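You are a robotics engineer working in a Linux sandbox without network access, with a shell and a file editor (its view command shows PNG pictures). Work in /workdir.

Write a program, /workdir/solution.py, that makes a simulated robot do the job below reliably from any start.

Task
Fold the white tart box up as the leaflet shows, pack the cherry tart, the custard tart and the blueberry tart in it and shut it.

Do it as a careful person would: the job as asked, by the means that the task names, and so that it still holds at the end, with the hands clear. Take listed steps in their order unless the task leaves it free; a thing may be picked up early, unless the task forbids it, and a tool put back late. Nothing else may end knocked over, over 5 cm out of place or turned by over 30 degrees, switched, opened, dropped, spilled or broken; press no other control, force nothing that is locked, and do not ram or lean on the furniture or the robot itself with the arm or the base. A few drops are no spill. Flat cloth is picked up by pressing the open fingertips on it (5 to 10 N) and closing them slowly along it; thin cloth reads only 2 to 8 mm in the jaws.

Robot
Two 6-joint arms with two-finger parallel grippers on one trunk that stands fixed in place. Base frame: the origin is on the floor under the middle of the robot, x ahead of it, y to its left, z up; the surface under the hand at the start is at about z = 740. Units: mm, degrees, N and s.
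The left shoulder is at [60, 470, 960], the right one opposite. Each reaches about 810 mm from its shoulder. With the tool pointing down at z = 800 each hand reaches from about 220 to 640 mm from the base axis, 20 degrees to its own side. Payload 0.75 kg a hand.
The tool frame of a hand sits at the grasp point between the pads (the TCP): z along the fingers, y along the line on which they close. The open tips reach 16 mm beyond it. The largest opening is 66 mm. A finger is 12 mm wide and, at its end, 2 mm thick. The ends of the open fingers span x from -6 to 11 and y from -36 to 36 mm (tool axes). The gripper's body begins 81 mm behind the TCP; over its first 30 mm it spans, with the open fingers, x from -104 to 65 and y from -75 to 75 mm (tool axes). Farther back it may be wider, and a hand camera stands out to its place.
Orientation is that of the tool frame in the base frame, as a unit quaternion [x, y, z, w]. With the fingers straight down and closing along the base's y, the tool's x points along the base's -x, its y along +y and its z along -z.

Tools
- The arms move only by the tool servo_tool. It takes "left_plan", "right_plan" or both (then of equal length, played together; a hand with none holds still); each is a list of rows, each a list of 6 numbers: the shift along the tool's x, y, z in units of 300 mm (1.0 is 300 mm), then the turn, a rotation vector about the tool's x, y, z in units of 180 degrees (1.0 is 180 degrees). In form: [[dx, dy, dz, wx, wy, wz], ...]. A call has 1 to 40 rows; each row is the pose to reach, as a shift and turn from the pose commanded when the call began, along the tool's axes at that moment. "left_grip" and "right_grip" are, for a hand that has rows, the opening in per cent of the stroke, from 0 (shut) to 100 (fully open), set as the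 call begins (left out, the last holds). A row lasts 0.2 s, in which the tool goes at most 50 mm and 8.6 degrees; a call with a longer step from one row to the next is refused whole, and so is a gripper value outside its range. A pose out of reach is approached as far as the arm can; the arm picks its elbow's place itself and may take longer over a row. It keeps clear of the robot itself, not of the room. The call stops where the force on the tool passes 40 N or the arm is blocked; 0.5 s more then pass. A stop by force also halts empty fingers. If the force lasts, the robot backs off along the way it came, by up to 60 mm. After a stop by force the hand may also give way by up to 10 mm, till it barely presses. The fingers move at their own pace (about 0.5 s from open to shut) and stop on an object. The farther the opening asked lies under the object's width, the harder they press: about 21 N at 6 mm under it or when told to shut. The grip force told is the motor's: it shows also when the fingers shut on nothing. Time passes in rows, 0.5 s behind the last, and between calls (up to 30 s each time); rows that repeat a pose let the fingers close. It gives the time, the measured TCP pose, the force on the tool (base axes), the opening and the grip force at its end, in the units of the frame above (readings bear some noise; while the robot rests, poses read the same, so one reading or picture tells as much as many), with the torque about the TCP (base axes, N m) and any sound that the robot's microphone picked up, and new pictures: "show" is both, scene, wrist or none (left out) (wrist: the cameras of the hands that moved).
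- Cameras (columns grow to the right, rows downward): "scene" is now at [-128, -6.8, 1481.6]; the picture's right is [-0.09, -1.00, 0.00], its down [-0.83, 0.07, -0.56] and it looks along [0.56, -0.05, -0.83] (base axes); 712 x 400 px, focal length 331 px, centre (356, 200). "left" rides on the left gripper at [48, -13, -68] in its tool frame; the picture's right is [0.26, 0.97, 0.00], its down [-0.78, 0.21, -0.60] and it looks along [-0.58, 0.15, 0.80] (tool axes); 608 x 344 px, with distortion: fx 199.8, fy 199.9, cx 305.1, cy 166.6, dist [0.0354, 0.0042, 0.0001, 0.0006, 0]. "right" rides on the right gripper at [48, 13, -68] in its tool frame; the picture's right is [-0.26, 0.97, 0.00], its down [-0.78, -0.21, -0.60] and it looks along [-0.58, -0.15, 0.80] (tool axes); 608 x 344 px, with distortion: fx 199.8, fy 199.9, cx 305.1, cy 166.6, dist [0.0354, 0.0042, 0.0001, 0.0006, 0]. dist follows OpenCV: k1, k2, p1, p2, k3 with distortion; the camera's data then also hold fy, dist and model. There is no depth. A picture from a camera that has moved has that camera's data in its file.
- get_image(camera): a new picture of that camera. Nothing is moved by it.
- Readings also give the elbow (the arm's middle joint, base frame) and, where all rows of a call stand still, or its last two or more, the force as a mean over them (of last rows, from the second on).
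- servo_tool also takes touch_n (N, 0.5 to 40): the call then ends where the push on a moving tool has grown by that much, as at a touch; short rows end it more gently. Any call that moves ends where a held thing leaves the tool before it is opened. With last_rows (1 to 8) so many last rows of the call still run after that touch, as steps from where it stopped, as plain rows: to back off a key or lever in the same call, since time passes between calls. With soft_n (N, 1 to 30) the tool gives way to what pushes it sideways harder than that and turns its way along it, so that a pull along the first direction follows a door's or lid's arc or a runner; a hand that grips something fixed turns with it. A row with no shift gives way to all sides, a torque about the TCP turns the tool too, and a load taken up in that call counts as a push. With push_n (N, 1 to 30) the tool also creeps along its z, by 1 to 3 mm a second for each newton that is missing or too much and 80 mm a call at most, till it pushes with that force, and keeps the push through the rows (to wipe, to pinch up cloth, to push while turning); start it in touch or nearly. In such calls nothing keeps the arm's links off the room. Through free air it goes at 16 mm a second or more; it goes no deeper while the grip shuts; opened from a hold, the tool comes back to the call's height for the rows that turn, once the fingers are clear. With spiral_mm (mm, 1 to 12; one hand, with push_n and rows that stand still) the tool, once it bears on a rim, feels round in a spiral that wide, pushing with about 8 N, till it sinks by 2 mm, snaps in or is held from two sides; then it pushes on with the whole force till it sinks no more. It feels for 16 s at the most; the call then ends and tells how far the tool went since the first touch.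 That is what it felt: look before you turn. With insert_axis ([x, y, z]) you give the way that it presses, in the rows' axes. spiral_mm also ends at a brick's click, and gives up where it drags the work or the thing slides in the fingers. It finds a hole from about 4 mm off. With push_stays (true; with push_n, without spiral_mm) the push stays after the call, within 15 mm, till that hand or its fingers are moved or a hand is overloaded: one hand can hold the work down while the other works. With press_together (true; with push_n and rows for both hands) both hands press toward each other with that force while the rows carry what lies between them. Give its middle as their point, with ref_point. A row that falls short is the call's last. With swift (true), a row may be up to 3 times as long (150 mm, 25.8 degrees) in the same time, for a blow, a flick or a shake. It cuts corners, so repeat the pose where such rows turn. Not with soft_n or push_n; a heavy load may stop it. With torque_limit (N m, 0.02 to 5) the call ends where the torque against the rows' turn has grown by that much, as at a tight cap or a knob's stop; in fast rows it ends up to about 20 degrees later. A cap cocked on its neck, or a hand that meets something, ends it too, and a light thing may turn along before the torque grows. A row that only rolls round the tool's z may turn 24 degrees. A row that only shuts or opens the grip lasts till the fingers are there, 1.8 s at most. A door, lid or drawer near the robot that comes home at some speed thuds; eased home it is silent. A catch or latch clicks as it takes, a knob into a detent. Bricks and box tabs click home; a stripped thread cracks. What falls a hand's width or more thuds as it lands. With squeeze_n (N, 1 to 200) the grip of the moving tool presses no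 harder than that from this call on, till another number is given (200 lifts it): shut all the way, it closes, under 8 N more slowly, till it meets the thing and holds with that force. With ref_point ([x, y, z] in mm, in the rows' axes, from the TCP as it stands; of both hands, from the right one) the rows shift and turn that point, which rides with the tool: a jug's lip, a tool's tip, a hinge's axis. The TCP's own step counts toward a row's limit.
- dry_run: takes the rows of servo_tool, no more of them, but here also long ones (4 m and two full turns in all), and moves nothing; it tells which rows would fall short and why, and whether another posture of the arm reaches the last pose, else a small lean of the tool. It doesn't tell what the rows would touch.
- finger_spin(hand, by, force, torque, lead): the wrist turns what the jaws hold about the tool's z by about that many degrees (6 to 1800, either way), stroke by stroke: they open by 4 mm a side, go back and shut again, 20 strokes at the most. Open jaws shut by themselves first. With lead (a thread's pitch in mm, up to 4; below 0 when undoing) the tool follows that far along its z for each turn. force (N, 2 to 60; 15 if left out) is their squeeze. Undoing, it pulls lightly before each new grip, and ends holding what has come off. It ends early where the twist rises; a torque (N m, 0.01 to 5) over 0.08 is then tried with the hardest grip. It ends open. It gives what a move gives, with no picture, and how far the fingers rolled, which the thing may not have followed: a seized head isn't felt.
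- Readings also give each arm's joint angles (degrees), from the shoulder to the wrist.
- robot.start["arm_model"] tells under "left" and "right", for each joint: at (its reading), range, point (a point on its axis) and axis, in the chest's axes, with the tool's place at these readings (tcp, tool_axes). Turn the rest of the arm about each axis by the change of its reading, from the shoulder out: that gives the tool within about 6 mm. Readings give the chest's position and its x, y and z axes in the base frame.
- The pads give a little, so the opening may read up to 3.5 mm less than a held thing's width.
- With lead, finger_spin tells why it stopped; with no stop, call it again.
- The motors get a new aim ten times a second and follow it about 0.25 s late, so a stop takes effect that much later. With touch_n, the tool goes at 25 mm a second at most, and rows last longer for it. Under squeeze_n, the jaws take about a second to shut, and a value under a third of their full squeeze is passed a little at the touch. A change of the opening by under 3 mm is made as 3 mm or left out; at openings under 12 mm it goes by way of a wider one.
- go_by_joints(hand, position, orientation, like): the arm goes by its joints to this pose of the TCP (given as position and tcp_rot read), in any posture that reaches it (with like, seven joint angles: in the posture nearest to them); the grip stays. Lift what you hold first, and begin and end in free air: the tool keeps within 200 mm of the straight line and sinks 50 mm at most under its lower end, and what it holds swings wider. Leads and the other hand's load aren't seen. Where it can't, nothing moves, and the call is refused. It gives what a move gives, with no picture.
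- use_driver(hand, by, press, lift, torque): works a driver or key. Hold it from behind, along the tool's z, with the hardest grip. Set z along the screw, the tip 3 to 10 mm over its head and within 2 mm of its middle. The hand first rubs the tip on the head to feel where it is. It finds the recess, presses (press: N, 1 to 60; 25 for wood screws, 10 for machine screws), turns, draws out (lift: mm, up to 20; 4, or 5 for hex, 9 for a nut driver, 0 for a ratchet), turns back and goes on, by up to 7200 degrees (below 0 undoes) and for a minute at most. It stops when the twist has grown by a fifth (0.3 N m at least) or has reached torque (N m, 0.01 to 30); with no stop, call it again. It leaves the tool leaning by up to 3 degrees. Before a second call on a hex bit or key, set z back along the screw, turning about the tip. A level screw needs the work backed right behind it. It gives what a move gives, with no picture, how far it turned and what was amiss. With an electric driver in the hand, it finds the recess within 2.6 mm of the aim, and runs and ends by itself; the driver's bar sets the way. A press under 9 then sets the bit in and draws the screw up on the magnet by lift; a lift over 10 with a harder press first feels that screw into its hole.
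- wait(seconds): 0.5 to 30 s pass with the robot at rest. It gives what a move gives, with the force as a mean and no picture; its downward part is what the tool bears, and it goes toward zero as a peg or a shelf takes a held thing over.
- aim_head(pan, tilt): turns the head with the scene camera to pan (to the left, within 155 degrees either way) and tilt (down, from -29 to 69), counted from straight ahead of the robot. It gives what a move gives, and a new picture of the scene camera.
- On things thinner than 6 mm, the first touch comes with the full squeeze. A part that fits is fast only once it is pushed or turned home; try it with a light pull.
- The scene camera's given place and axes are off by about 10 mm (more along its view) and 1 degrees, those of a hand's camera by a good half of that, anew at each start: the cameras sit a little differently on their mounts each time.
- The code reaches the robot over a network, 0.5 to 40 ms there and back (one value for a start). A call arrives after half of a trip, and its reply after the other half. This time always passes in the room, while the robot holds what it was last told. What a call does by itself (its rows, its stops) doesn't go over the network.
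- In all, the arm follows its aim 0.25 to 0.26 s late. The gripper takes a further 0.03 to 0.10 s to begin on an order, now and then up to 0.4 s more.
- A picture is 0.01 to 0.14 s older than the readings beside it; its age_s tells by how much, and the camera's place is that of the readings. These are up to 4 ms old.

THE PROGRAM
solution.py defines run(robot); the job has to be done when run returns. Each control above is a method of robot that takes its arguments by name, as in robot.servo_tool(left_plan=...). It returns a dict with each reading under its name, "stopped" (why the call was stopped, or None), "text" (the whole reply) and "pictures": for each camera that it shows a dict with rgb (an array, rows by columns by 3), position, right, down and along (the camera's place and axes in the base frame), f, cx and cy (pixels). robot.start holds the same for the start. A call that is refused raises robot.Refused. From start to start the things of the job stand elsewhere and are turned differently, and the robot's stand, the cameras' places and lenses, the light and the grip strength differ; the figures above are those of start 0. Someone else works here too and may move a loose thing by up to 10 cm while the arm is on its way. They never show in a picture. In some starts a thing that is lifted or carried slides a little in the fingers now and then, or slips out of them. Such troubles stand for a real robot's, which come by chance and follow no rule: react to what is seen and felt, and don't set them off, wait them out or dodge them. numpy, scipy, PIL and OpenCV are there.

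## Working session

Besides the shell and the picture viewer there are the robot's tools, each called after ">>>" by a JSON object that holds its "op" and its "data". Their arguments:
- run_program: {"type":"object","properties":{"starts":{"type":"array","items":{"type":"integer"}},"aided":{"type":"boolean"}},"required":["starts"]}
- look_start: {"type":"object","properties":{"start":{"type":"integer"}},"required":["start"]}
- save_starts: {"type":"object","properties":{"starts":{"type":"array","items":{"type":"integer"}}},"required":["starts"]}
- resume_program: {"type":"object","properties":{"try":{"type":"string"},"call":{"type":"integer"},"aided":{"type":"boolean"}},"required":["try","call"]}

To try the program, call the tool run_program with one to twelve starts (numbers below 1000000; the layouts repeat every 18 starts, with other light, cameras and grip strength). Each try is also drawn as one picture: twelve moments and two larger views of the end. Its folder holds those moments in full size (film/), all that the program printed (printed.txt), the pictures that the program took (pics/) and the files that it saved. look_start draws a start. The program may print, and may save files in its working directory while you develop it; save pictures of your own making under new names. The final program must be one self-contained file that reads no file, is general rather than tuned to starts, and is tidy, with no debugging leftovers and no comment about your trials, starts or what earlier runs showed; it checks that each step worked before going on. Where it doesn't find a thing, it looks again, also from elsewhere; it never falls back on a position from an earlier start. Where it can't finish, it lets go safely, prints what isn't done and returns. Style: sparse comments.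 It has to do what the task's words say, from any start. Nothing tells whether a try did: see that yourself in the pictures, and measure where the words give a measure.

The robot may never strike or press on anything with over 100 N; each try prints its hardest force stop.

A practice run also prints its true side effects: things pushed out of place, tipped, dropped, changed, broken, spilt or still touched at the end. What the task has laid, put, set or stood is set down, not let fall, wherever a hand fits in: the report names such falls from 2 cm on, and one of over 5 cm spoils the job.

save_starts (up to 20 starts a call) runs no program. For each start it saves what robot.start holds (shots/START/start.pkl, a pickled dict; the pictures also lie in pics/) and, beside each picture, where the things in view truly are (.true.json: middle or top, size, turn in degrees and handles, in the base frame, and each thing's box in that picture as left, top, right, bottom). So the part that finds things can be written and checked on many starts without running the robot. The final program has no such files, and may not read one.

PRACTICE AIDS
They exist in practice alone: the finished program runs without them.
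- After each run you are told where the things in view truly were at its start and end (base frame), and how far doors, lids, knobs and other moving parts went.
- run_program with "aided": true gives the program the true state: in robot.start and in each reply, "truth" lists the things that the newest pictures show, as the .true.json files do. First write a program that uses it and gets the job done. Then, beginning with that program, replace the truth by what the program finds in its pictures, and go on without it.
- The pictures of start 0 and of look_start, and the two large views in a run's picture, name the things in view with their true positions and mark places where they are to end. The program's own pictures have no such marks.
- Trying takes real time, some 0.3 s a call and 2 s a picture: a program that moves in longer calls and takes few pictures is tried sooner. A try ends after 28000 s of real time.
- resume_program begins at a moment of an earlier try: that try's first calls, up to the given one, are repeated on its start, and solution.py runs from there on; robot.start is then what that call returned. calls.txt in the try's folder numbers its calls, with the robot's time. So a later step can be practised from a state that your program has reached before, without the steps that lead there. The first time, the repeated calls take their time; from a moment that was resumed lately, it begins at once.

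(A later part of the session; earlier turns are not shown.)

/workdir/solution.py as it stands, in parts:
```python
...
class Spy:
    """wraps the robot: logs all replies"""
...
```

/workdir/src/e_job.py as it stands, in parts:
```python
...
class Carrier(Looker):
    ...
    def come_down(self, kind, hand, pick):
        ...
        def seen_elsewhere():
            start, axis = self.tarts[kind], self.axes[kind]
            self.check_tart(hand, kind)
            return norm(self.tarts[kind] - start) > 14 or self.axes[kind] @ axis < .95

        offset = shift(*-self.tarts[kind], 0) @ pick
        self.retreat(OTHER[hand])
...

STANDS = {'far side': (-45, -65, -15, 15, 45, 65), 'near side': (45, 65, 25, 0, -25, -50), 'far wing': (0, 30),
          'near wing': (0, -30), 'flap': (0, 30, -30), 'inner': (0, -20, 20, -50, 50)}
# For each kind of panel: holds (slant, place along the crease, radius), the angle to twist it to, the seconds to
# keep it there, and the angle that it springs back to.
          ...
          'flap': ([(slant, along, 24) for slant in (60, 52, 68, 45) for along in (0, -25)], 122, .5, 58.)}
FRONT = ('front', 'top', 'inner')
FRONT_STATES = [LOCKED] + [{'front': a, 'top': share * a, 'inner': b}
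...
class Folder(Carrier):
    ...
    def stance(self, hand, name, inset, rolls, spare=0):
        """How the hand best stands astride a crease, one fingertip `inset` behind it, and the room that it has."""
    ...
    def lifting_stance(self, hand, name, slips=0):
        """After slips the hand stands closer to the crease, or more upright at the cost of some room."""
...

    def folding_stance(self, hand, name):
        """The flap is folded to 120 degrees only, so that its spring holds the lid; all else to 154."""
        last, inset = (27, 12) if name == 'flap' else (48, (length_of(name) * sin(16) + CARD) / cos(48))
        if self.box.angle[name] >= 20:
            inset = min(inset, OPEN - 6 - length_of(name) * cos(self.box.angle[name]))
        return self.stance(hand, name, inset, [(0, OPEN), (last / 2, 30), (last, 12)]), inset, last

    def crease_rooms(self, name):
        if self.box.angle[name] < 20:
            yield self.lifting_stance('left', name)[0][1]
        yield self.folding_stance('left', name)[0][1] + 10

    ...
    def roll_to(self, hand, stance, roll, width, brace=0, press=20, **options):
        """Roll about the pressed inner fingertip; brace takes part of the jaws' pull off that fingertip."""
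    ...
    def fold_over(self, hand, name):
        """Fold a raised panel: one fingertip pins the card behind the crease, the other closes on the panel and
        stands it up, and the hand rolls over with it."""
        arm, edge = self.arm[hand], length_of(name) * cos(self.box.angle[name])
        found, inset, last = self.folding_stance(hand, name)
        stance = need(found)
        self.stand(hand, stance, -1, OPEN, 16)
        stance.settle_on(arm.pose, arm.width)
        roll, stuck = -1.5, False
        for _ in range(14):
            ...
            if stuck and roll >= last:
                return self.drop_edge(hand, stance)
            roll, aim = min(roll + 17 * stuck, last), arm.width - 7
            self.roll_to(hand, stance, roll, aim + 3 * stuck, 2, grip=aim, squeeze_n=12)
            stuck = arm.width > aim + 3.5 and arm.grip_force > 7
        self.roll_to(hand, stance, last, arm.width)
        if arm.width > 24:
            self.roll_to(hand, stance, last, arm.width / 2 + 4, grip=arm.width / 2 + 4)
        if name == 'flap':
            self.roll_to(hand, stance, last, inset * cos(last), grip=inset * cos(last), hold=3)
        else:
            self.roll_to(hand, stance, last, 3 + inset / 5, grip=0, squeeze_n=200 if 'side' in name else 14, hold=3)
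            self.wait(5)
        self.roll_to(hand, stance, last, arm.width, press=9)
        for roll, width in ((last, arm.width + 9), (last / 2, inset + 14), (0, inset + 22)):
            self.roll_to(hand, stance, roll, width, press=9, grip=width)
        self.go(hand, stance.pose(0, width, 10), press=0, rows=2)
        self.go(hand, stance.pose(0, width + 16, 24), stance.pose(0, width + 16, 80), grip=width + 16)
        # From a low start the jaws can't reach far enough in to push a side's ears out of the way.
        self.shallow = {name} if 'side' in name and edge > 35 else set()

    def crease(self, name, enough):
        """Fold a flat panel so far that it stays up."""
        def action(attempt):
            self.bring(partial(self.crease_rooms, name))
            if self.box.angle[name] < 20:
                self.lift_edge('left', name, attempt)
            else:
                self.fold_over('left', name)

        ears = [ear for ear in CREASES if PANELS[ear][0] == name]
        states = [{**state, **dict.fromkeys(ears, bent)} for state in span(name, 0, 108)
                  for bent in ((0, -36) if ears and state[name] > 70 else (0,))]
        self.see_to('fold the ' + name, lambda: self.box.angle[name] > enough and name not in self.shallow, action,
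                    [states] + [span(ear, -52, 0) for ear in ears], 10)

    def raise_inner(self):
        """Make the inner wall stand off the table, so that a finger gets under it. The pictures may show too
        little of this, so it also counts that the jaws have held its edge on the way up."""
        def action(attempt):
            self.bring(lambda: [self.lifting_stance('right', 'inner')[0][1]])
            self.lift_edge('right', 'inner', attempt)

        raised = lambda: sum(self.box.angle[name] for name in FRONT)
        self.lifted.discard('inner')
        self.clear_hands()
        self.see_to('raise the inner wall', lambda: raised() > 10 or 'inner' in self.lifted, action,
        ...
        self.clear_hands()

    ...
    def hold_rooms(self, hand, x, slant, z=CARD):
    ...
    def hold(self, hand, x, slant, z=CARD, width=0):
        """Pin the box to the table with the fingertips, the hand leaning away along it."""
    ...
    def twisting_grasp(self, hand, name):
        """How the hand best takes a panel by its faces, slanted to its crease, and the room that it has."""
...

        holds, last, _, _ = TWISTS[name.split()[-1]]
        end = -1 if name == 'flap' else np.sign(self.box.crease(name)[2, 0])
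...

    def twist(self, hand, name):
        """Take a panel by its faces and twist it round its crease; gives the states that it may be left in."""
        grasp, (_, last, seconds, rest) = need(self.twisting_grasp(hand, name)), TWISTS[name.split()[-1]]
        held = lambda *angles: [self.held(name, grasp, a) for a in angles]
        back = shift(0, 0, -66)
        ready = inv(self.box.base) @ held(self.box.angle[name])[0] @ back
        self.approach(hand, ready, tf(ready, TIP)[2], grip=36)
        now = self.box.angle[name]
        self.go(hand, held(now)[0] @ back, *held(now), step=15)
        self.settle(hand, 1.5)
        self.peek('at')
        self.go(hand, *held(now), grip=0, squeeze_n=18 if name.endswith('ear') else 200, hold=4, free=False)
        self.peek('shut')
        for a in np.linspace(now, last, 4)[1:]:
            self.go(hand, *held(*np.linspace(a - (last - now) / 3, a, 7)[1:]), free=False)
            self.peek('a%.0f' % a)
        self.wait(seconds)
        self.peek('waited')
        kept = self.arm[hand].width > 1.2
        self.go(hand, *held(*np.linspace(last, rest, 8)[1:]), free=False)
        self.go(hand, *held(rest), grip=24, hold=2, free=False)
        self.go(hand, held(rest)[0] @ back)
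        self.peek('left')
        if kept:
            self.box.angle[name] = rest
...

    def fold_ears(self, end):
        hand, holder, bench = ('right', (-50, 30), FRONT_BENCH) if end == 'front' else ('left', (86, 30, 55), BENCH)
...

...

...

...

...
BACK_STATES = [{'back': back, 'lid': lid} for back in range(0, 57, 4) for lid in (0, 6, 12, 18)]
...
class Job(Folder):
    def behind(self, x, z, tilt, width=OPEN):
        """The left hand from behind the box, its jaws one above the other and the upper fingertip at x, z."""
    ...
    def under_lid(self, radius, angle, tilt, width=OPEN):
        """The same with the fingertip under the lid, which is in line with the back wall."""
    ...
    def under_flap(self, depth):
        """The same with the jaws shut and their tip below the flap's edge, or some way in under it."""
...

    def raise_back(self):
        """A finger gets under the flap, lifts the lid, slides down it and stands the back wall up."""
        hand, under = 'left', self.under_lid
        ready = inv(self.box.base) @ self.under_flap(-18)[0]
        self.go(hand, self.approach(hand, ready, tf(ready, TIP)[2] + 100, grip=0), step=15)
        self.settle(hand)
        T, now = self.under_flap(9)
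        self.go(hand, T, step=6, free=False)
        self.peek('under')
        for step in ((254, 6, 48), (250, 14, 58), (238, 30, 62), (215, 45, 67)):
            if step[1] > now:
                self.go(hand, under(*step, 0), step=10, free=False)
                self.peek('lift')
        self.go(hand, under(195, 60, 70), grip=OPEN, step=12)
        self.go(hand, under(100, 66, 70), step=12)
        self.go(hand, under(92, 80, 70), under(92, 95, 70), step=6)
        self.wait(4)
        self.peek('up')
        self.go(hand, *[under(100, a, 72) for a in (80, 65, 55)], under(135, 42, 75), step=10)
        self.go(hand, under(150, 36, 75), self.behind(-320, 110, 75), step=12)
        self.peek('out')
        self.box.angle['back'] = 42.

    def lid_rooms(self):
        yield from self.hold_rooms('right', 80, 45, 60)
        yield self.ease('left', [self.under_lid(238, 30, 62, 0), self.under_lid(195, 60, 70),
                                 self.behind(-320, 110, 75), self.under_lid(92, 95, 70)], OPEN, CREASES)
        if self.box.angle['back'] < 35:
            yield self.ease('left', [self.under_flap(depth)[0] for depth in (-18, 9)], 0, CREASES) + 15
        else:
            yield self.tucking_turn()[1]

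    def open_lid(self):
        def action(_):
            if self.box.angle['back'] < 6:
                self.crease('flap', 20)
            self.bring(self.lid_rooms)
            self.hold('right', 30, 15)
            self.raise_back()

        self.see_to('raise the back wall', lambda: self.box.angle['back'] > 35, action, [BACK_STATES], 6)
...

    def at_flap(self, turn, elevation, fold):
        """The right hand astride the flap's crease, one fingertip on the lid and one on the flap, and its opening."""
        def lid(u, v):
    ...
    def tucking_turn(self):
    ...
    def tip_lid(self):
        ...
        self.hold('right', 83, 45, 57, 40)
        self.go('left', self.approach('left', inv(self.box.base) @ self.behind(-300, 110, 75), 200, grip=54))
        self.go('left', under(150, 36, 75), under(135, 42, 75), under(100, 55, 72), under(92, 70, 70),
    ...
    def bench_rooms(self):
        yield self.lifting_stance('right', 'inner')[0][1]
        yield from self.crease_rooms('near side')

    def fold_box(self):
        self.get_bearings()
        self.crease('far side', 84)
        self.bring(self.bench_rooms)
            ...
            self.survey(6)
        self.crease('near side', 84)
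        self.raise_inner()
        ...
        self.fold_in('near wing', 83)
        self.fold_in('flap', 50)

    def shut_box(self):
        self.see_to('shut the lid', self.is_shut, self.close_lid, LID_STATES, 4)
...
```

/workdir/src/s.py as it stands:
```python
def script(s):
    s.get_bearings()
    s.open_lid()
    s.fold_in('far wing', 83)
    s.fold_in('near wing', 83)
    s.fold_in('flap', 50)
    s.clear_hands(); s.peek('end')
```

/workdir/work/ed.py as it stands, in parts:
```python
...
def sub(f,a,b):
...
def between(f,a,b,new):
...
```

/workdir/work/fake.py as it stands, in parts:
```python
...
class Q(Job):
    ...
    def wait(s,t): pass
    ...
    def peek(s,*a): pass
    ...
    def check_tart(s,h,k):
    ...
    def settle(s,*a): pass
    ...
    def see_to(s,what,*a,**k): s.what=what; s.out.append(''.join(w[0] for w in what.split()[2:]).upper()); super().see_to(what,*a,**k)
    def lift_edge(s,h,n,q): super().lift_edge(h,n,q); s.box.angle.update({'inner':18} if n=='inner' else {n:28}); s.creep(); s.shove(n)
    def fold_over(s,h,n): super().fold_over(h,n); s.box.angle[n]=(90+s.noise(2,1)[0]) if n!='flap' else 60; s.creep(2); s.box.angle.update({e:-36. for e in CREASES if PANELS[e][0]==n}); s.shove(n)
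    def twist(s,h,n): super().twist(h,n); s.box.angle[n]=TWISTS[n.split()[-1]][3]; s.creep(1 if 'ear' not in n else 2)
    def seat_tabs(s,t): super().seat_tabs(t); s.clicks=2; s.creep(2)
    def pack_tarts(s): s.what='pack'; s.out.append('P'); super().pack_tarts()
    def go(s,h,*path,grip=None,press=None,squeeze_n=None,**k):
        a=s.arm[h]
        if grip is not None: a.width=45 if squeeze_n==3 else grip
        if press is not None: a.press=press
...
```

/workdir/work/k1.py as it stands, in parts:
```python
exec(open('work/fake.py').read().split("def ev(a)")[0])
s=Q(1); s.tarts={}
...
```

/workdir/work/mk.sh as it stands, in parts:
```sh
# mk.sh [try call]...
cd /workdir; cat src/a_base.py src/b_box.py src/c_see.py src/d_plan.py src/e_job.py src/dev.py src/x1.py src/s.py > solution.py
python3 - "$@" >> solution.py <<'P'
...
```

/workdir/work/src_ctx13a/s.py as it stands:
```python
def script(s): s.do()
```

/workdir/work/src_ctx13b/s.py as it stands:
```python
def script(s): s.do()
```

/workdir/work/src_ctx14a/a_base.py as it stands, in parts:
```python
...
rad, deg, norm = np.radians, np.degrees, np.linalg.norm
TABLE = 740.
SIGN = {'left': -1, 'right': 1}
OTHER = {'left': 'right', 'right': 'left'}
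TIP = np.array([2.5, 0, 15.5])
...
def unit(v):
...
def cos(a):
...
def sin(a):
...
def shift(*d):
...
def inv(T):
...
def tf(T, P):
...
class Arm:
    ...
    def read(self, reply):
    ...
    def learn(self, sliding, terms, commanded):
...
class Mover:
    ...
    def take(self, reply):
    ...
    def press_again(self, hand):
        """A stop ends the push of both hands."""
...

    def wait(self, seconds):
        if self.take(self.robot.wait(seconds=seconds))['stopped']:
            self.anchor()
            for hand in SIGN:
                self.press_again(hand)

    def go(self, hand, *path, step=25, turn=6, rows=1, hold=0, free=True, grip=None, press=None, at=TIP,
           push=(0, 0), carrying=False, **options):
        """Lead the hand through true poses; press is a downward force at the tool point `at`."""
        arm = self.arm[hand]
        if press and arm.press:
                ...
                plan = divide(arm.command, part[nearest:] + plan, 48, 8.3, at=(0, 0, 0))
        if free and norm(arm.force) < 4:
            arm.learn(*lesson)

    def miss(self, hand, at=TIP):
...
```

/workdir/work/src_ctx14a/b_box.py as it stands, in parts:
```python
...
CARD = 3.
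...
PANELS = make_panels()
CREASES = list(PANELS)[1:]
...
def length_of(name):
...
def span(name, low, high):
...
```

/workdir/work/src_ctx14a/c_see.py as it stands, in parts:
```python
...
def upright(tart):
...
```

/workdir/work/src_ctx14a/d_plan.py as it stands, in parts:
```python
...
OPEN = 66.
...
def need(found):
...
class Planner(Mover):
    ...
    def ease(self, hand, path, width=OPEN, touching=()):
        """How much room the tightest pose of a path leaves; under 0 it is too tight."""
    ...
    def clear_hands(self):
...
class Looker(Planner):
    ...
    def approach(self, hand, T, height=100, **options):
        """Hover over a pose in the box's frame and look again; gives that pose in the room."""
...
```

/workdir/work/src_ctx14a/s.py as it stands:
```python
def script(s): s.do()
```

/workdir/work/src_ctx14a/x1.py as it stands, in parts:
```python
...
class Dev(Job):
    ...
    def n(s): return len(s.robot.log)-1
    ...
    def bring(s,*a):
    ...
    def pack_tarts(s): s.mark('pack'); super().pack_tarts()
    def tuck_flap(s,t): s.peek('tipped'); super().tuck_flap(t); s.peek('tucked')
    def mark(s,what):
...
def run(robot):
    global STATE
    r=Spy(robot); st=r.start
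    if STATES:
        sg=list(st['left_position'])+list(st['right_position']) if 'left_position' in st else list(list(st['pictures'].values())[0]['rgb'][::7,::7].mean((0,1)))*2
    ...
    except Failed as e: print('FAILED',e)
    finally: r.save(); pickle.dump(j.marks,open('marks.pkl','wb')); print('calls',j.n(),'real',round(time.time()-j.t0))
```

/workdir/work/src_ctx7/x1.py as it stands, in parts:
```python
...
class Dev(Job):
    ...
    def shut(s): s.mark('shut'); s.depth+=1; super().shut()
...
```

View /workdir/runs/093_start2/film.png

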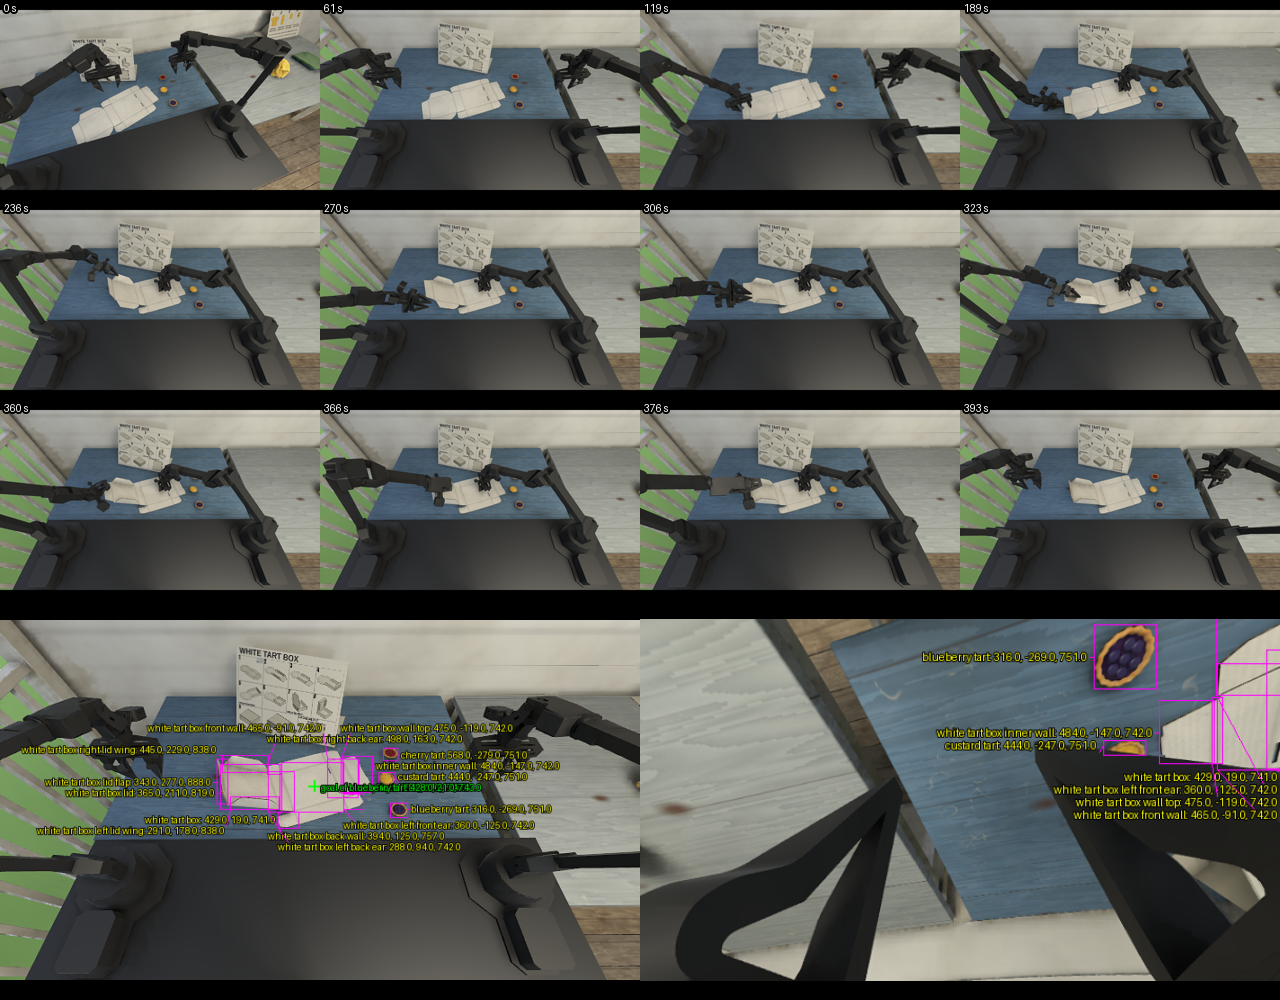

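```bash
cd /workdir
cat > /tmp/e.py <<'EOF'
exec(open('work/ed.py').read())
# ---- twisting
between(E,"    def twist(self, hand, name):","    def fold_ears(self, end):",'''    def twist(self, hand, name):
        """Take a panel by its faces and twist it round its crease. If the jaws kept hold, gives the angles that it
        may have sprung back to."""
        grasp, (_, force, last, seconds, rest) = need(self.twisting_grasp(hand, name)), TWISTS[name.split()[-1]]
        held = lambda *angles: [self.held(name, grasp, a) for a in angles]
        back = shift(0, 0, -66)
        ready = inv(self.box.base) @ held(self.box.angle[name])[0] @ back
        self.approach(hand, ready, tf(ready, TIP)[2], grip=36)
        now = self.box.angle[name]
        self.go(hand, held(now)[0] @ back, *held(now), step=15)
        self.settle(hand, 1.5)
        self.go(hand, *held(now), grip=0, squeeze_n=force, hold=4, free=False)
        self.go(hand, *held(*np.linspace(now, last, 20)[1:]), free=False)
        self.wait(seconds)
        self.peek('waited')
        kept = self.arm[hand].width > 1.2
        self.go(hand, *held(*np.linspace(last, rest, 8)[1:]), free=False)
        self.go(hand, *held(rest), grip=24, hold=2, free=False)
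        self.go(hand, held(rest)[0] @ back)
        if kept:
            self.box.angle[name] = rest
            return [span(name, rest - 24, rest + 20)]

''')
sub(E,"holds, last, _, _ = TWISTS","holds, _, last, _, _ = TWISTS")
between(E,"# For each kind of panel: holds","FRONT = (",'''# For each kind of panel: its holds (slant, place along the crease, radius), the squeeze, the angle to twist it to,
# the seconds to keep it there, and the angle that it springs back to. The flap's spring is to hold the lid shut.
TWISTS = {'ear': ([(-slant, 11, 40 - slant / 8) for slant in (10, 20, 0, 30, -10, -20)], 18, 150, 4, 88.),
          'wing': ([(slant, 39, 36) for slant in (20, 15, 10, 5, 0, 30)], 200, 151, 12, 88.),
          'flap': ([(slant, along, 24) for slant in (60, 52, 68, 45) for along in (0, -25)], 200, 122, .5, 58.)}
''')
between(E,"STANDS = {","# For each kind",'''STANDS = {'far side': (-45, -65, -15, 15, 45, 65), 'near side': (45, 65, 25, 0, -25, -50), 'flap': (0, 30, -30),
          'inner': (0, -20, 20, -50, 50)}
''')
# ---- sides only
between(E,"    def folding_stance(self, hand, name):","    def crease_rooms",'''    def folding_stance(self, hand, name):
        """A side is folded to 154 degrees, from where it springs back to upright."""
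        last = 48
        inset = (length_of(name) * sin(16) + CARD) / cos(last)
        if self.box.angle[name] >= 20:
            inset = min(inset, OPEN - 6 - length_of(name) * cos(self.box.angle[name]))
        return self.stance(hand, name, inset, [(0, OPEN), (last / 2, 30), (last, 12)]), inset, last

''')
sub(E,'''        if name == 'flap':
            self.roll_to(hand, stance, last, inset * cos(last), grip=inset * cos(last), hold=3)
        else:
            self.roll_to(hand, stance, last, 3 + inset / 5, grip=0, squeeze_n=200 if 'side' in name else 14, hold=3)
            self.wait(5)
''','''        self.roll_to(hand, stance, last, 3 + inset / 5, grip=0, squeeze_n=200, hold=3)
        self.wait(5)
''')
sub(E,"self.shallow = {name} if 'side' in name and edge > 35 else set()","self.shallow = {name} if edge > 35 else set()")
sub(E,"can't reach far enough in to push a side's ears out","can't reach far enough in to push the ears out")
sub(E,'"""Fold a raised panel: one fingertip pins the card behind the crease, the other closes on the panel and','"""Fold a raised side: one fingertip pins the card behind the crease, the other closes on the side and')
between(E,"    def crease(self, name, enough):","    def raise_inner(self):",'''    def fold_side(self, name):
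        """Fold a flat side so far that it stays up."""
        def action(attempt):
            self.bring(partial(self.side_rooms, name))
            if self.box.angle[name] < 20:
                self.lift_edge('left', name, attempt)
            else:
                self.fold_over('left', name)

        ears = [ear for ear in CREASES if PANELS[ear][0] == name]
        states = [{**state, **dict.fromkeys(ears, bent)} for state in span(name, 0, 108)
                  for bent in ((0, -36) if state[name] > 70 else (0,))]
        self.see_to('fold the ' + name, lambda: self.box.angle[name] > 84 and name not in self.shallow, action,
                    [states] + [span(ear, -52, 0) for ear in ears], 10)

''')
sub(E,"def crease_rooms(","def side_rooms(")
sub(E,"self.crease_rooms('near side')","self.side_rooms('near side')")
sub(E,"self.crease('far side', 84)","self.fold_side('far side')")
sub(E,"self.crease('near side', 84)","self.fold_side('near side')")
# ---- lid
between(E,"    def raise_back(self):","    def at_flap(self",'''    def raise_back(self):
        """A finger gets under the flap, lifts the lid, slides down it and stands the back wall up."""
        hand, under = 'left', self.under_lid
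        ready = inv(self.box.base) @ self.under_flap(-18)[0]
        self.go(hand, self.approach(hand, ready, tf(ready, TIP)[2] + 100, grip=0), step=15)
        self.settle(hand)
        T, now = self.under_flap(9)
        self.go(hand, T, step=6, free=False)
        lift = (254, 6, 48), (250, 14, 58), (238, 30, 62), (215, max(45, now + 1), 67)
        self.go(hand, *[under(*step, 0) for step in lift if step[1] > now], step=10, free=False)
        self.go(hand, under(195, 60, 70), grip=OPEN, step=12)
        self.go(hand, under(100, 66, 70), step=12)
        self.go(hand, under(92, 80, 70), under(92, 95, 70), step=6)
        self.wait(12)
        self.peek('up')
        self.go(hand, *[under(100, a, 72) for a in (80, 65, 55)], under(135, 42, 75), step=10)
        self.go(hand, under(150, 36, 75), self.behind(-320, 110, 75), step=12)
        self.box.angle['back'] = 41.

    def lid_rooms(self):
        yield from self.hold_rooms('right', 80, 45, 60)
        yield self.ease('left', [self.under_lid(238, 30, 62, 0), self.under_lid(195, 60, 70),
                                 self.behind(-320, 110, 75), self.under_lid(92, 95, 70)], OPEN, CREASES)
        yield self.tucking_turn()[1]

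    def open_lid(self):
        def rooms():
            yield self.ease('left', [self.under_flap(depth)[0] for depth in (-18, 9)], 0, CREASES) + 15
            yield from self.lid_rooms()

        def action(attempt):
            if self.box.angle['flap'] < 20 and self.box.angle['back'] < 6:
                self.bring(lambda: [self.lifting_stance('left', 'flap')[0][1]])
                self.lift_edge('left', 'flap', attempt)
                return [span('flap', 0, 72)]
            self.bring(rooms)
            self.hold('right', 30, 15)
            self.raise_back()

        self.see_to('raise the back wall', lambda: self.box.angle['back'] > 33, action,
                    [BACK_STATES, span('flap', 0, 48)], 12)

    def fold_in(self, name, enough):
        """Fold a wing or the flap of the raised lid. As a wing is twisted, the fingers bend the flap back."""
        def rooms():
            yield from self.hold_rooms('right', 30, 15)
            yield self.twisting_grasp('left', name)[1] + 6

        def action(_):
            self.bring(rooms)
            self.hold('right', 30, 15)
            felt = self.twist('left', name)
            return felt and [span('flap', -12, 80)] + felt

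        self.see_to('fold the ' + name, lambda: self.box.angle[name] > enough, action,
                    [BACK_STATES, span('flap', -12, 80), span(name, 0, 108)], 6)

''')
sub(E,"self.behind(-300, 110, 75), 200, grip=54","self.behind(-320, 110, 75), 200, grip=54")
sub(E,'''        self.fold_in('flap', 50)
''','''        self.fold_in('flap', 50)
        self.clear_hands()
''')
# ---- looks at a tart
sub(E,'''            self.check_tart(hand, kind)
            return norm(self.tarts[kind] - start) > 14 or self.axes[kind] @ axis < .95
''','''            self.check_tart(hand, kind)
            sight = unit([*start, TABLE + 20] - tf(self.arm[hand].pose, [48, 0, -68]))
            return norm(np.cross([*self.tarts[kind] - start, 0], sight)) > 13 or self.axes[kind] @ axis < .95
''')
# ---- silent easing off
between(A,"    def wait(self, seconds):","    def go(self",'''    def wait(self, seconds):
        """An overloaded hand may be eased off meanwhile, even with no stop told."""
        before = {hand: norm(arm.force) for hand, arm in self.arm.items()}
        reply = self.take(self.robot.wait(seconds=seconds))
        if reply['stopped'] or any(norm(reply[hand + '_force']) < before[hand] - 15 for hand in SIGN):
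            self.anchor()
            for hand in SIGN:
                self.press_again(hand)

''')
sub(A,'''        if free and norm(arm.force) < 4:
            arm.learn(*lesson)
''','''        if free and norm(self.miss(hand)) > 25:
            self.anchor()
            self.press_again(OTHER[hand])
            self.go(hand, arm.goal, free=False, carrying=carrying)
        elif free and norm(arm.force) < 4:
            arm.learn(*lesson)
''')
sub('work/fake.py',"TWISTS[n.split()[-1]][3]; ","TWISTS[n.split()[-1]][4]; s.box.angle['flap']=-4 if 'wing' in n else s.box.angle['flap']; ")
sub('src/x1.py',"    def tuck_flap(s,t):","""    def twist(s,h,n):
        g,room=s.twisting_grasp(h,n)
        if not n.endswith('ear'): print('  twist',s.n(),n,'slant %.0f room %.0f'%(deg(np.arcsin(-g[1,2])),room))
        return super().twist(h,n)
    def anchor(s): print('  anchor',s.n()); super().anchor()
    def tuck_flap(s,t):""")
EOF
python3 /tmp/e.py; export OMP_NUM_THREADS=1; time python3 work/fake.py 0 0,1,2,3,5,8 -v 2>&1 | cut -c1-520
```

```text
0:0 t20 [405 266 -23]ch(355,37) cu(522,-59) bl(615,45) | SV FS bl:l(560,65)42/42 cu:r(590,-190)16/16 ch:r(545,-255)8/8 bl:l(635,160)24/24 [435 20 -70 g28] SV NS IW FFE [395 -30 -82 g93] NFE FW FBE NBE BW FW NW F P ch:r(364,4)8/8 cu:r(374,-65)8/8 bl:l(423,-26)24/24 L 
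1:0 t6 [388 39 -96]ch(397,-339) cu(274,-266) bl(498,-368) | SV FS SV NS IW FFE NFE FW FBE NBE BW FW NW F P ch:r(366,80)24/24 cu:r(358,10)8/8 bl:r(415,36)16/16 L 
2:0 t5 [395 27 -72]ch(568,-279) cu(444,-247) bl(316,-269) | SV FS SV NS IW FFE cu:r(365,-310)8/8 [395 -30 -82 g78] NFE FW FBE NBE BW FW NW F P ch:r(364,4)8/8 cu:r(374,-65)8/8 bl:r(423,-26)8/8 L 
3:0 t20 [462 34 -107]ch(267,-274) cu(369,-310) bl(545,-369) | SV FS drag[382 94 -107 g49] [435 20 -70 g50] SV NS IW FFE [395 -30 -82 g50] NFE FW FBE NBE BW FW NW F P ch:r(364,4)8/8 cu:r(374,-65)8/8 bl:r(423,-26)8/8 L 
5:0 t19 [316 259 -57]ch(455,-103) cu(569,186) bl(546,27) | SV FS ch:r(590,-190)8/8 bl:l(565,85)24/24 [435 20 -70 g74] SV NS IW FFE [395 -30 -82 g79] NFE FW FBE NBE BW FW NW F P ch:r(364,4)8/8 cu:l(374,-65)16/16 bl:l(423,-26)16/16 L 
8:0 t20 [397 5 -94]ch(278,-252) cu(487,-296) bl(589,-265) | SV FS drag[377 25 -94 g81] [435 20 -70 g56] SV NS IW FFE [395 -30 -82 g56] NFE FW cu:r(515,-280)8/8 FBE NBE BW FW NW F P ch:r(364,4)8/8 cu:r(374,-65)8/8 bl:r(423,-26)8/8 L 
failed [] of 6 carries 4.333333333333333
real	0m51.115s
user	1m27.920s
sys	0m0.245s
```

```bash
cd /workdir && cat > /tmp/e.py <<'EOF'
exec(open('work/ed.py').read())
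sub('src/x1.py',"    r=Spy(robot); st=r.start\n","    import sys; out=sys.stdout; sys.stdout=open('dev.txt','w',buffering=1)\n    r=Spy(robot); st=r.start\n")
sub('src/x1.py',"print('calls',j.n(),'real',round(time.time()-j.t0))","print('calls',j.n(),'real',round(time.time()-j.t0)); sys.stdout=out; print(*open('dev.txt').read().split('\\n')[-3:])")
EOF
python3 /tmp/e.py; cp work/s_normal.py src/s.py; bash work/mk.sh; cp -r src work/src_ctx15a
```

```text
(no output)
```

>>> {"op": "run_program", "data": {"starts": [127,128,129,130,131,132,133,134,135,136,138,144], "aided": true}}

```text
start 127: the program ran to its end; ended at 1450 s after 829 calls; force stops 1, the hardest at 41 N; side effects: none; picture: runs/094_start127/film.png
truly, at the start (base frame, mm): white tart box middle [388.0, 39.0, 741.0], turned -6.0 degrees; cherry tart middle [397.0, -339.0, 751.0], turned 87.0 degrees; white tart box inside top [388.0, 41.0, 743.0], turned -6.0 degrees; custard tart middle [274.0, -266.0, 751.0], turned -176.0 degrees; blueberry tart middle [498.0, -368.0, 751.0], turned -64.0 degrees; white tart box left side middle [278.0, 51.0, 741.0], turned to -0.0 degrees (shut 90.0, open 0.0); white tart box left front ear middle [265.0, -63.0, 741.0], turned to -0.0 degrees (shut 90.0, open 0.0); white tart box left back ear middle [290.0, 166.0, 741.0], turned to 0.0 degrees (shut 90.0, open 0.0); white tart box front wall middle [375.0, -76.0, 741.0], turned to -0.0 degrees (shut 90.0, open 0.0); white tart box back wall middle [400.0, 154.0, 741.0], turned to -0.0 degrees (shut 90.0, open 0.0); white tart box wall top middle [372.0, -105.0, 741.0], turned to -0.0 degrees (shut 90.0, open 0.0); white tart box inner wall middle [369.0, -135.0, 741.0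], turned to -0.0 degrees (shut 90.0, open 0.0); white tart box right side middle [498.0, 28.0, 741.0], turned to -0.0 degrees (shut 90.0, open 0.0); white tart box right front ear middle [485.0, -87.0, 741.0], turned to -0.0 degrees (shut 90.0, open 0.0); white tart box left lid wing middle [312.0, 278.0, 741.0], turned to 0.0 degrees (shut 90.0, open 0.0); white tart box right back ear middle [510.0, 142.0, 741.0], turned to 0.0 degrees (shut 90.0, open 0.0)
truly, at the end (base frame, mm): white tart box middle [414.0, -33.0, 741.0], turned 13.0 degrees; white tart box wall top middle [433.0, -117.0, 795.0], turned to 81.2 degrees (shut 90.0, open 0.0); white tart box front wall middle [434.0, -120.0, 768.0], turned to 89.5 degrees (shut 90.0, open 0.0); white tart box inner wall middle [432.0, -113.0, 769.0], turned to 97.9 degrees (shut 90.0, open 0.0); white tart box left side middle [332.0, -52.0, 768.0], turned to 89.6 degrees (shut 90.0, open 0.0); white tart box back wall middle [394.0, 55.0, 768.0], turned to 88.1 degrees (shut 90.0, open 0.0)
truly, parts that move: white tart box left side turns from 90 (shut) to 0 (open) degrees: -0 at the start, -0 to 158.6 on the way, 89.6 at the end; white tart box left front ear turns from 90 (shut) to 0 (open) degrees: -0 at the start, -70.8 to 150.5 on the way, 89.6 at the end; white tart box left back ear turns from 90 (shut) to 0 (open) degrees: 0 at the start, -70.7 to 149.2 on the way, 90 at the end; white tart box front wall turns from 90 (shut) to 0 (open) degrees: -0 at the start, -0.1 to 91.2 on the way, 89.5 at the end; white tart box back wall turns from 90 (shut) to 0 (open) degrees: -0 at the start, -0.3 to 90.5 on the way, 88.1 at the end; white tart box wall top turns from 90 (shut) to 0 (open) degrees: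 -0 at the start, -0 to 97 on the way, 81.2 at the end; white tart box inner wall turns from 90 (shut) to 0 (open) degrees: -0 at the start, -0.2 to 110.1 on the way, 97.9 at the end; white tart box right side turns from 90 (shut) to 0 (open) degrees: -0 at the start, -0 to 157 on the way, 90 at the end
The box is folded, packed and shut. calls 829 real 2109

start 128: the program ran to its end; ended at 1265 s after 700 calls; force stops 1, the hardest at 40 N; side effects: none; picture: runs/094_start128/film.png
truly, at the start (base frame, mm): white tart box middle [395.0, 27.0, 741.0], turned 18.0 degrees; cherry tart middle [568.0, -279.0, 751.0], turned 30.0 degrees; white tart box inside top [394.0, 29.0, 743.0], turned 18.0 degrees; custard tart middle [444.0, -247.0, 751.0], turned 32.0 degrees; blueberry tart middle [316.0, -269.0, 751.0], turned 1.0 degrees; white tart box left side middle [290.0, -8.0, 741.0], turned to -0.0 degrees (shut 90.0, open 0.0); white tart box front wall middle [431.0, -83.0, 741.0], turned to -0.0 degrees (shut 90.0, open 0.0); white tart box back wall middle [358.0, 137.0, 741.0], turned to -0.0 degrees (shut 90.0, open 0.0); white tart box left front ear middle [326.0, -117.0, 741.0], turned to -0.0 degrees (shut 90.0, open 0.0); white tart box left back ear middle [254.0, 101.0, 741.0], turned to 0.0 degrees (shut 90.0, open 0.0); white tart box wall top middle [441.0, -111.0, 741.0], turned to -0.0 degrees (shut 90.0, open 0.0); white tart box right side middle [500.0, 62.0, 741.0], turned to -0.0 degrees (shut 90.0, open 0.0); white tart box inner wall middle [450.0, -139.0, 741.0], turned to -0.0 degrees (shut 90.0, open 0.0); white tart box right front ear middle [536.0, -47.0, 741.0], turned to -0.0 degrees (shut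 90.0, open 0.0); white tart box right back ear middle [463.0, 171.0, 741.0], turned to 0.0 degrees (shut 90.0, open 0.0); white tart box lid middle [323.0, 242.0, 741.0], turned to 0.0 degrees (shut 90.0, open 0.0)
truly, at the end (base frame, mm): white tart box middle [396.0, -29.0, 741.0], turned 9.0 degrees; white tart box wall top middle [409.0, -114.0, 795.0], turned to 82.0 degrees (shut 90.0, open 0.0); white tart box front wall middle [410.0, -117.0, 768.0], turned to 89.5 degrees (shut 90.0, open 0.0); white tart box inner wall middle [409.0, -110.0, 769.0], turned to 97.2 degrees (shut 90.0, open 0.0); white tart box back wall middle [382.0, 61.0, 768.0], turned to 87.7 degrees (shut 90.0, open 0.0); white tart box left side middle [313.0, -41.0, 768.0], turned to 90.1 degrees (shut 90.0, open 0.0)
truly, parts that move: white tart box left side turns from 90 (shut) to 0 (open) degrees: -0 at the start, -0 to 157.8 on the way, 90.1 at the end; white tart box front wall turns from 90 (shut) to 0 (open) degrees: -0 at the start, -0.1 to 90.5 on the way, 89.5 at the end; white tart box back wall turns from 90 (shut) to 0 (open) degrees: -0 at the start, -0.4 to 90.5 on the way, 87.7 at the end; white tart box left front ear turns from 90 (shut) to 0 (open) degrees: -0 at the start, -68.3 to 150 on the way, 89.6 at the end; white tart box left back ear turns from 90 (shut) to 0 (open) degrees: 0 at the start, -68.3 to 149 on the way, 90 at the end; white tart box wall top turns from 90 (shut) to 0 (open) degrees: -0 at the start, -0.3 to 97.4 on the way, 82 at the end; white tart box right side turns from 90 (shut) to 0 (open) degrees: -0 at the start, -0 to 157.4 on the way, 89.8 at the end; white tart box inner wall turns from 90 (shut) to 0 (open) degrees: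 -0 at the start, -0 to 100.4 on the way, 97.2 at the end
The box is folded, packed and shut. calls 700 real 2041

start 129: the program ran to its end; ended at 1325 s after 740 calls; force stops 1, the hardest at 40 N; side effects: none; picture: runs/094_start129/film.png
truly, at the start (base frame, mm): white tart box middle [462.0, 34.0, 741.0], turned -17.0 degrees; cherry tart middle [267.0, -274.0, 751.0], turned -86.0 degrees; white tart box inside top [463.0, 36.0, 743.0], turned -17.0 degrees; custard tart middle [369.0, -310.0, 751.0], turned -54.0 degrees; blueberry tart middle [545.0, -369.0, 751.0], turned -43.0 degrees; white tart box left side middle [356.0, 66.0, 741.0], turned to -0.0 degrees (shut 90.0, open 0.0); white tart box left front ear middle [323.0, -44.0, 741.0], turned to -0.0 degrees (shut 90.0, open 0.0); white tart box front wall middle [428.0, -77.0, 741.0], turned to -0.0 degrees (shut 90.0, open 0.0); white tart box wall top middle [420.0, -105.0, 741.0], turned to -0.0 degrees (shut 90.0, open 0.0); white tart box left back ear middle [390.0, 176.0, 741.0], turned to 0.0 degrees (shut 90.0, open 0.0); white tart box inner wall middle [411.0, -134.0, 741.0], turned to -0.0 degrees (shut 90.0, open 0.0); white tart box back wall middle [496.0, 145.0, 741.0], turned to -0.0 degrees (shut 90.0, open 0.0); white tart box right side middle [568.0, 2.0, 741.0], turned to -0.0 degrees (shut 90.0, open 0.0); white tart box right front ear middle [534.0, -108.0, 741.0], turned to -0.0 degrees (shut 90.0, open 0.0); white tart box right back ear middle [601.0, 112.0, 741.0], turned to 0.0 degrees (shut 90.0, open 0.0); white tart box left lid wing middle [433.0, 283.0, 741.0], turned to 0.0 degrees (shut 90.0, open 0.0)
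truly, at the end (base frame, mm): white tart box middle [394.0, -28.0, 741.0], turned 8.0 degrees; white tart box wall top middle [406.0, -113.0, 795.0], turned to 81.0 degrees (shut 90.0, open 0.0); white tart box front wall middle [407.0, -116.0, 768.0], turned to 89.5 degrees (shut 90.0, open 0.0); white tart box inner wall middle [406.0, -109.0, 769.0], turned to 98.1 degrees (shut 90.0, open 0.0); white tart box back wall middle [382.0, 62.0, 768.0], turned to 87.7 degrees (shut 90.0, open 0.0); white tart box left side middle [311.0, -39.0, 768.0], turned to 90.4 degrees (shut 90.0, open 0.0)
truly, parts that move: white tart box left side turns from 90 (shut) to 0 (open) degrees: -0 at the start, -0 to 156.7 on the way, 90.4 at the end; white tart box left front ear turns from 90 (shut) to 0 (open) degrees: -0 at the start, -64.8 to 149.2 on the way, 89.6 at the end; white tart box front wall turns from 90 (shut) to 0 (open) degrees: -0 at the start, -0.1 to 90.5 on the way, 89.5 at the end; white tart box wall top turns from 90 (shut) to 0 (open) degrees: -0 at the start, -0 to 97 on the way, 81 at the end; white tart box left back ear turns from 90 (shut) to 0 (open) degrees: 0 at the start, -64.8 to 149.7 on the way, 90 at the end; white tart box inner wall turns from 90 (shut) to 0 (open) degrees: -0 at the start, -0 to 110.1 on the way, 98.1 at the end; white tart box back wall turns from 90 (shut) to 0 (open) degrees: -0 at the start, -1.2 to 90.5 on the way, 87.7 at the end; white tart box right side turns from 90 (shut) to 0 (open) degrees: -0 at the start, -0 to 158.9 on the way, 90 at the end
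The box is folded, packed and shut. calls 740 real 1938

start 130: the program ran to its end; ended at 1327 s after 747 calls; force stops 0; side effects: none; picture: runs/094_start130/film.png
truly, at the start (base frame, mm): white tart box middle [437.0, 5.0, 741.0], turned -9.0 degrees; cherry tart middle [396.0, -294.0, 751.0], turned 25.0 degrees; white tart box inside top [437.0, 6.0, 743.0], turned -9.0 degrees; custard tart middle [588.0, -271.0, 751.0], turned 115.0 degrees; blueberry tart middle [295.0, -316.0, 751.0], turned 10.0 degrees; white tart box left side middle [327.0, 21.0, 741.0], turned to -0.0 degrees (shut 90.0, open 0.0); white tart box left front ear middle [310.0, -92.0, 741.0], turned to -0.0 degrees (shut 90.0, open 0.0); white tart box left back ear middle [345.0, 135.0, 741.0], turned to 0.0 degrees (shut 90.0, open 0.0); white tart box front wall middle [419.0, -110.0, 741.0], turned to -0.0 degrees (shut 90.0, open 0.0); white tart box wall top middle [415.0, -139.0, 741.0], turned to -0.0 degrees (shut 90.0, open 0.0); white tart box inner wall middle [410.0, -168.0, 741.0], turned to -0.0 degrees (shut 90.0, open 0.0); white tart box back wall middle [454.0, 119.0, 741.0], turned to -0.0 degrees (shut 90.0, open 0.0); white tart box right side middle [546.0, -12.0, 741.0], turned to -0.0 degrees (shut 90.0, open 0.0); white tart box right front ear middle [529.0, -126.0, 741.0], turned to -0.0 degrees (shut 90.0, open 0.0); white tart box left lid wing middle [372.0, 247.0, 741.0], turned to 0.0 degrees (shut 90.0, open 0.0); white tart box right back ear middle [563.0, 102.0, 741.0], turned to 0.0 degrees (shut 90.0, open 0.0)
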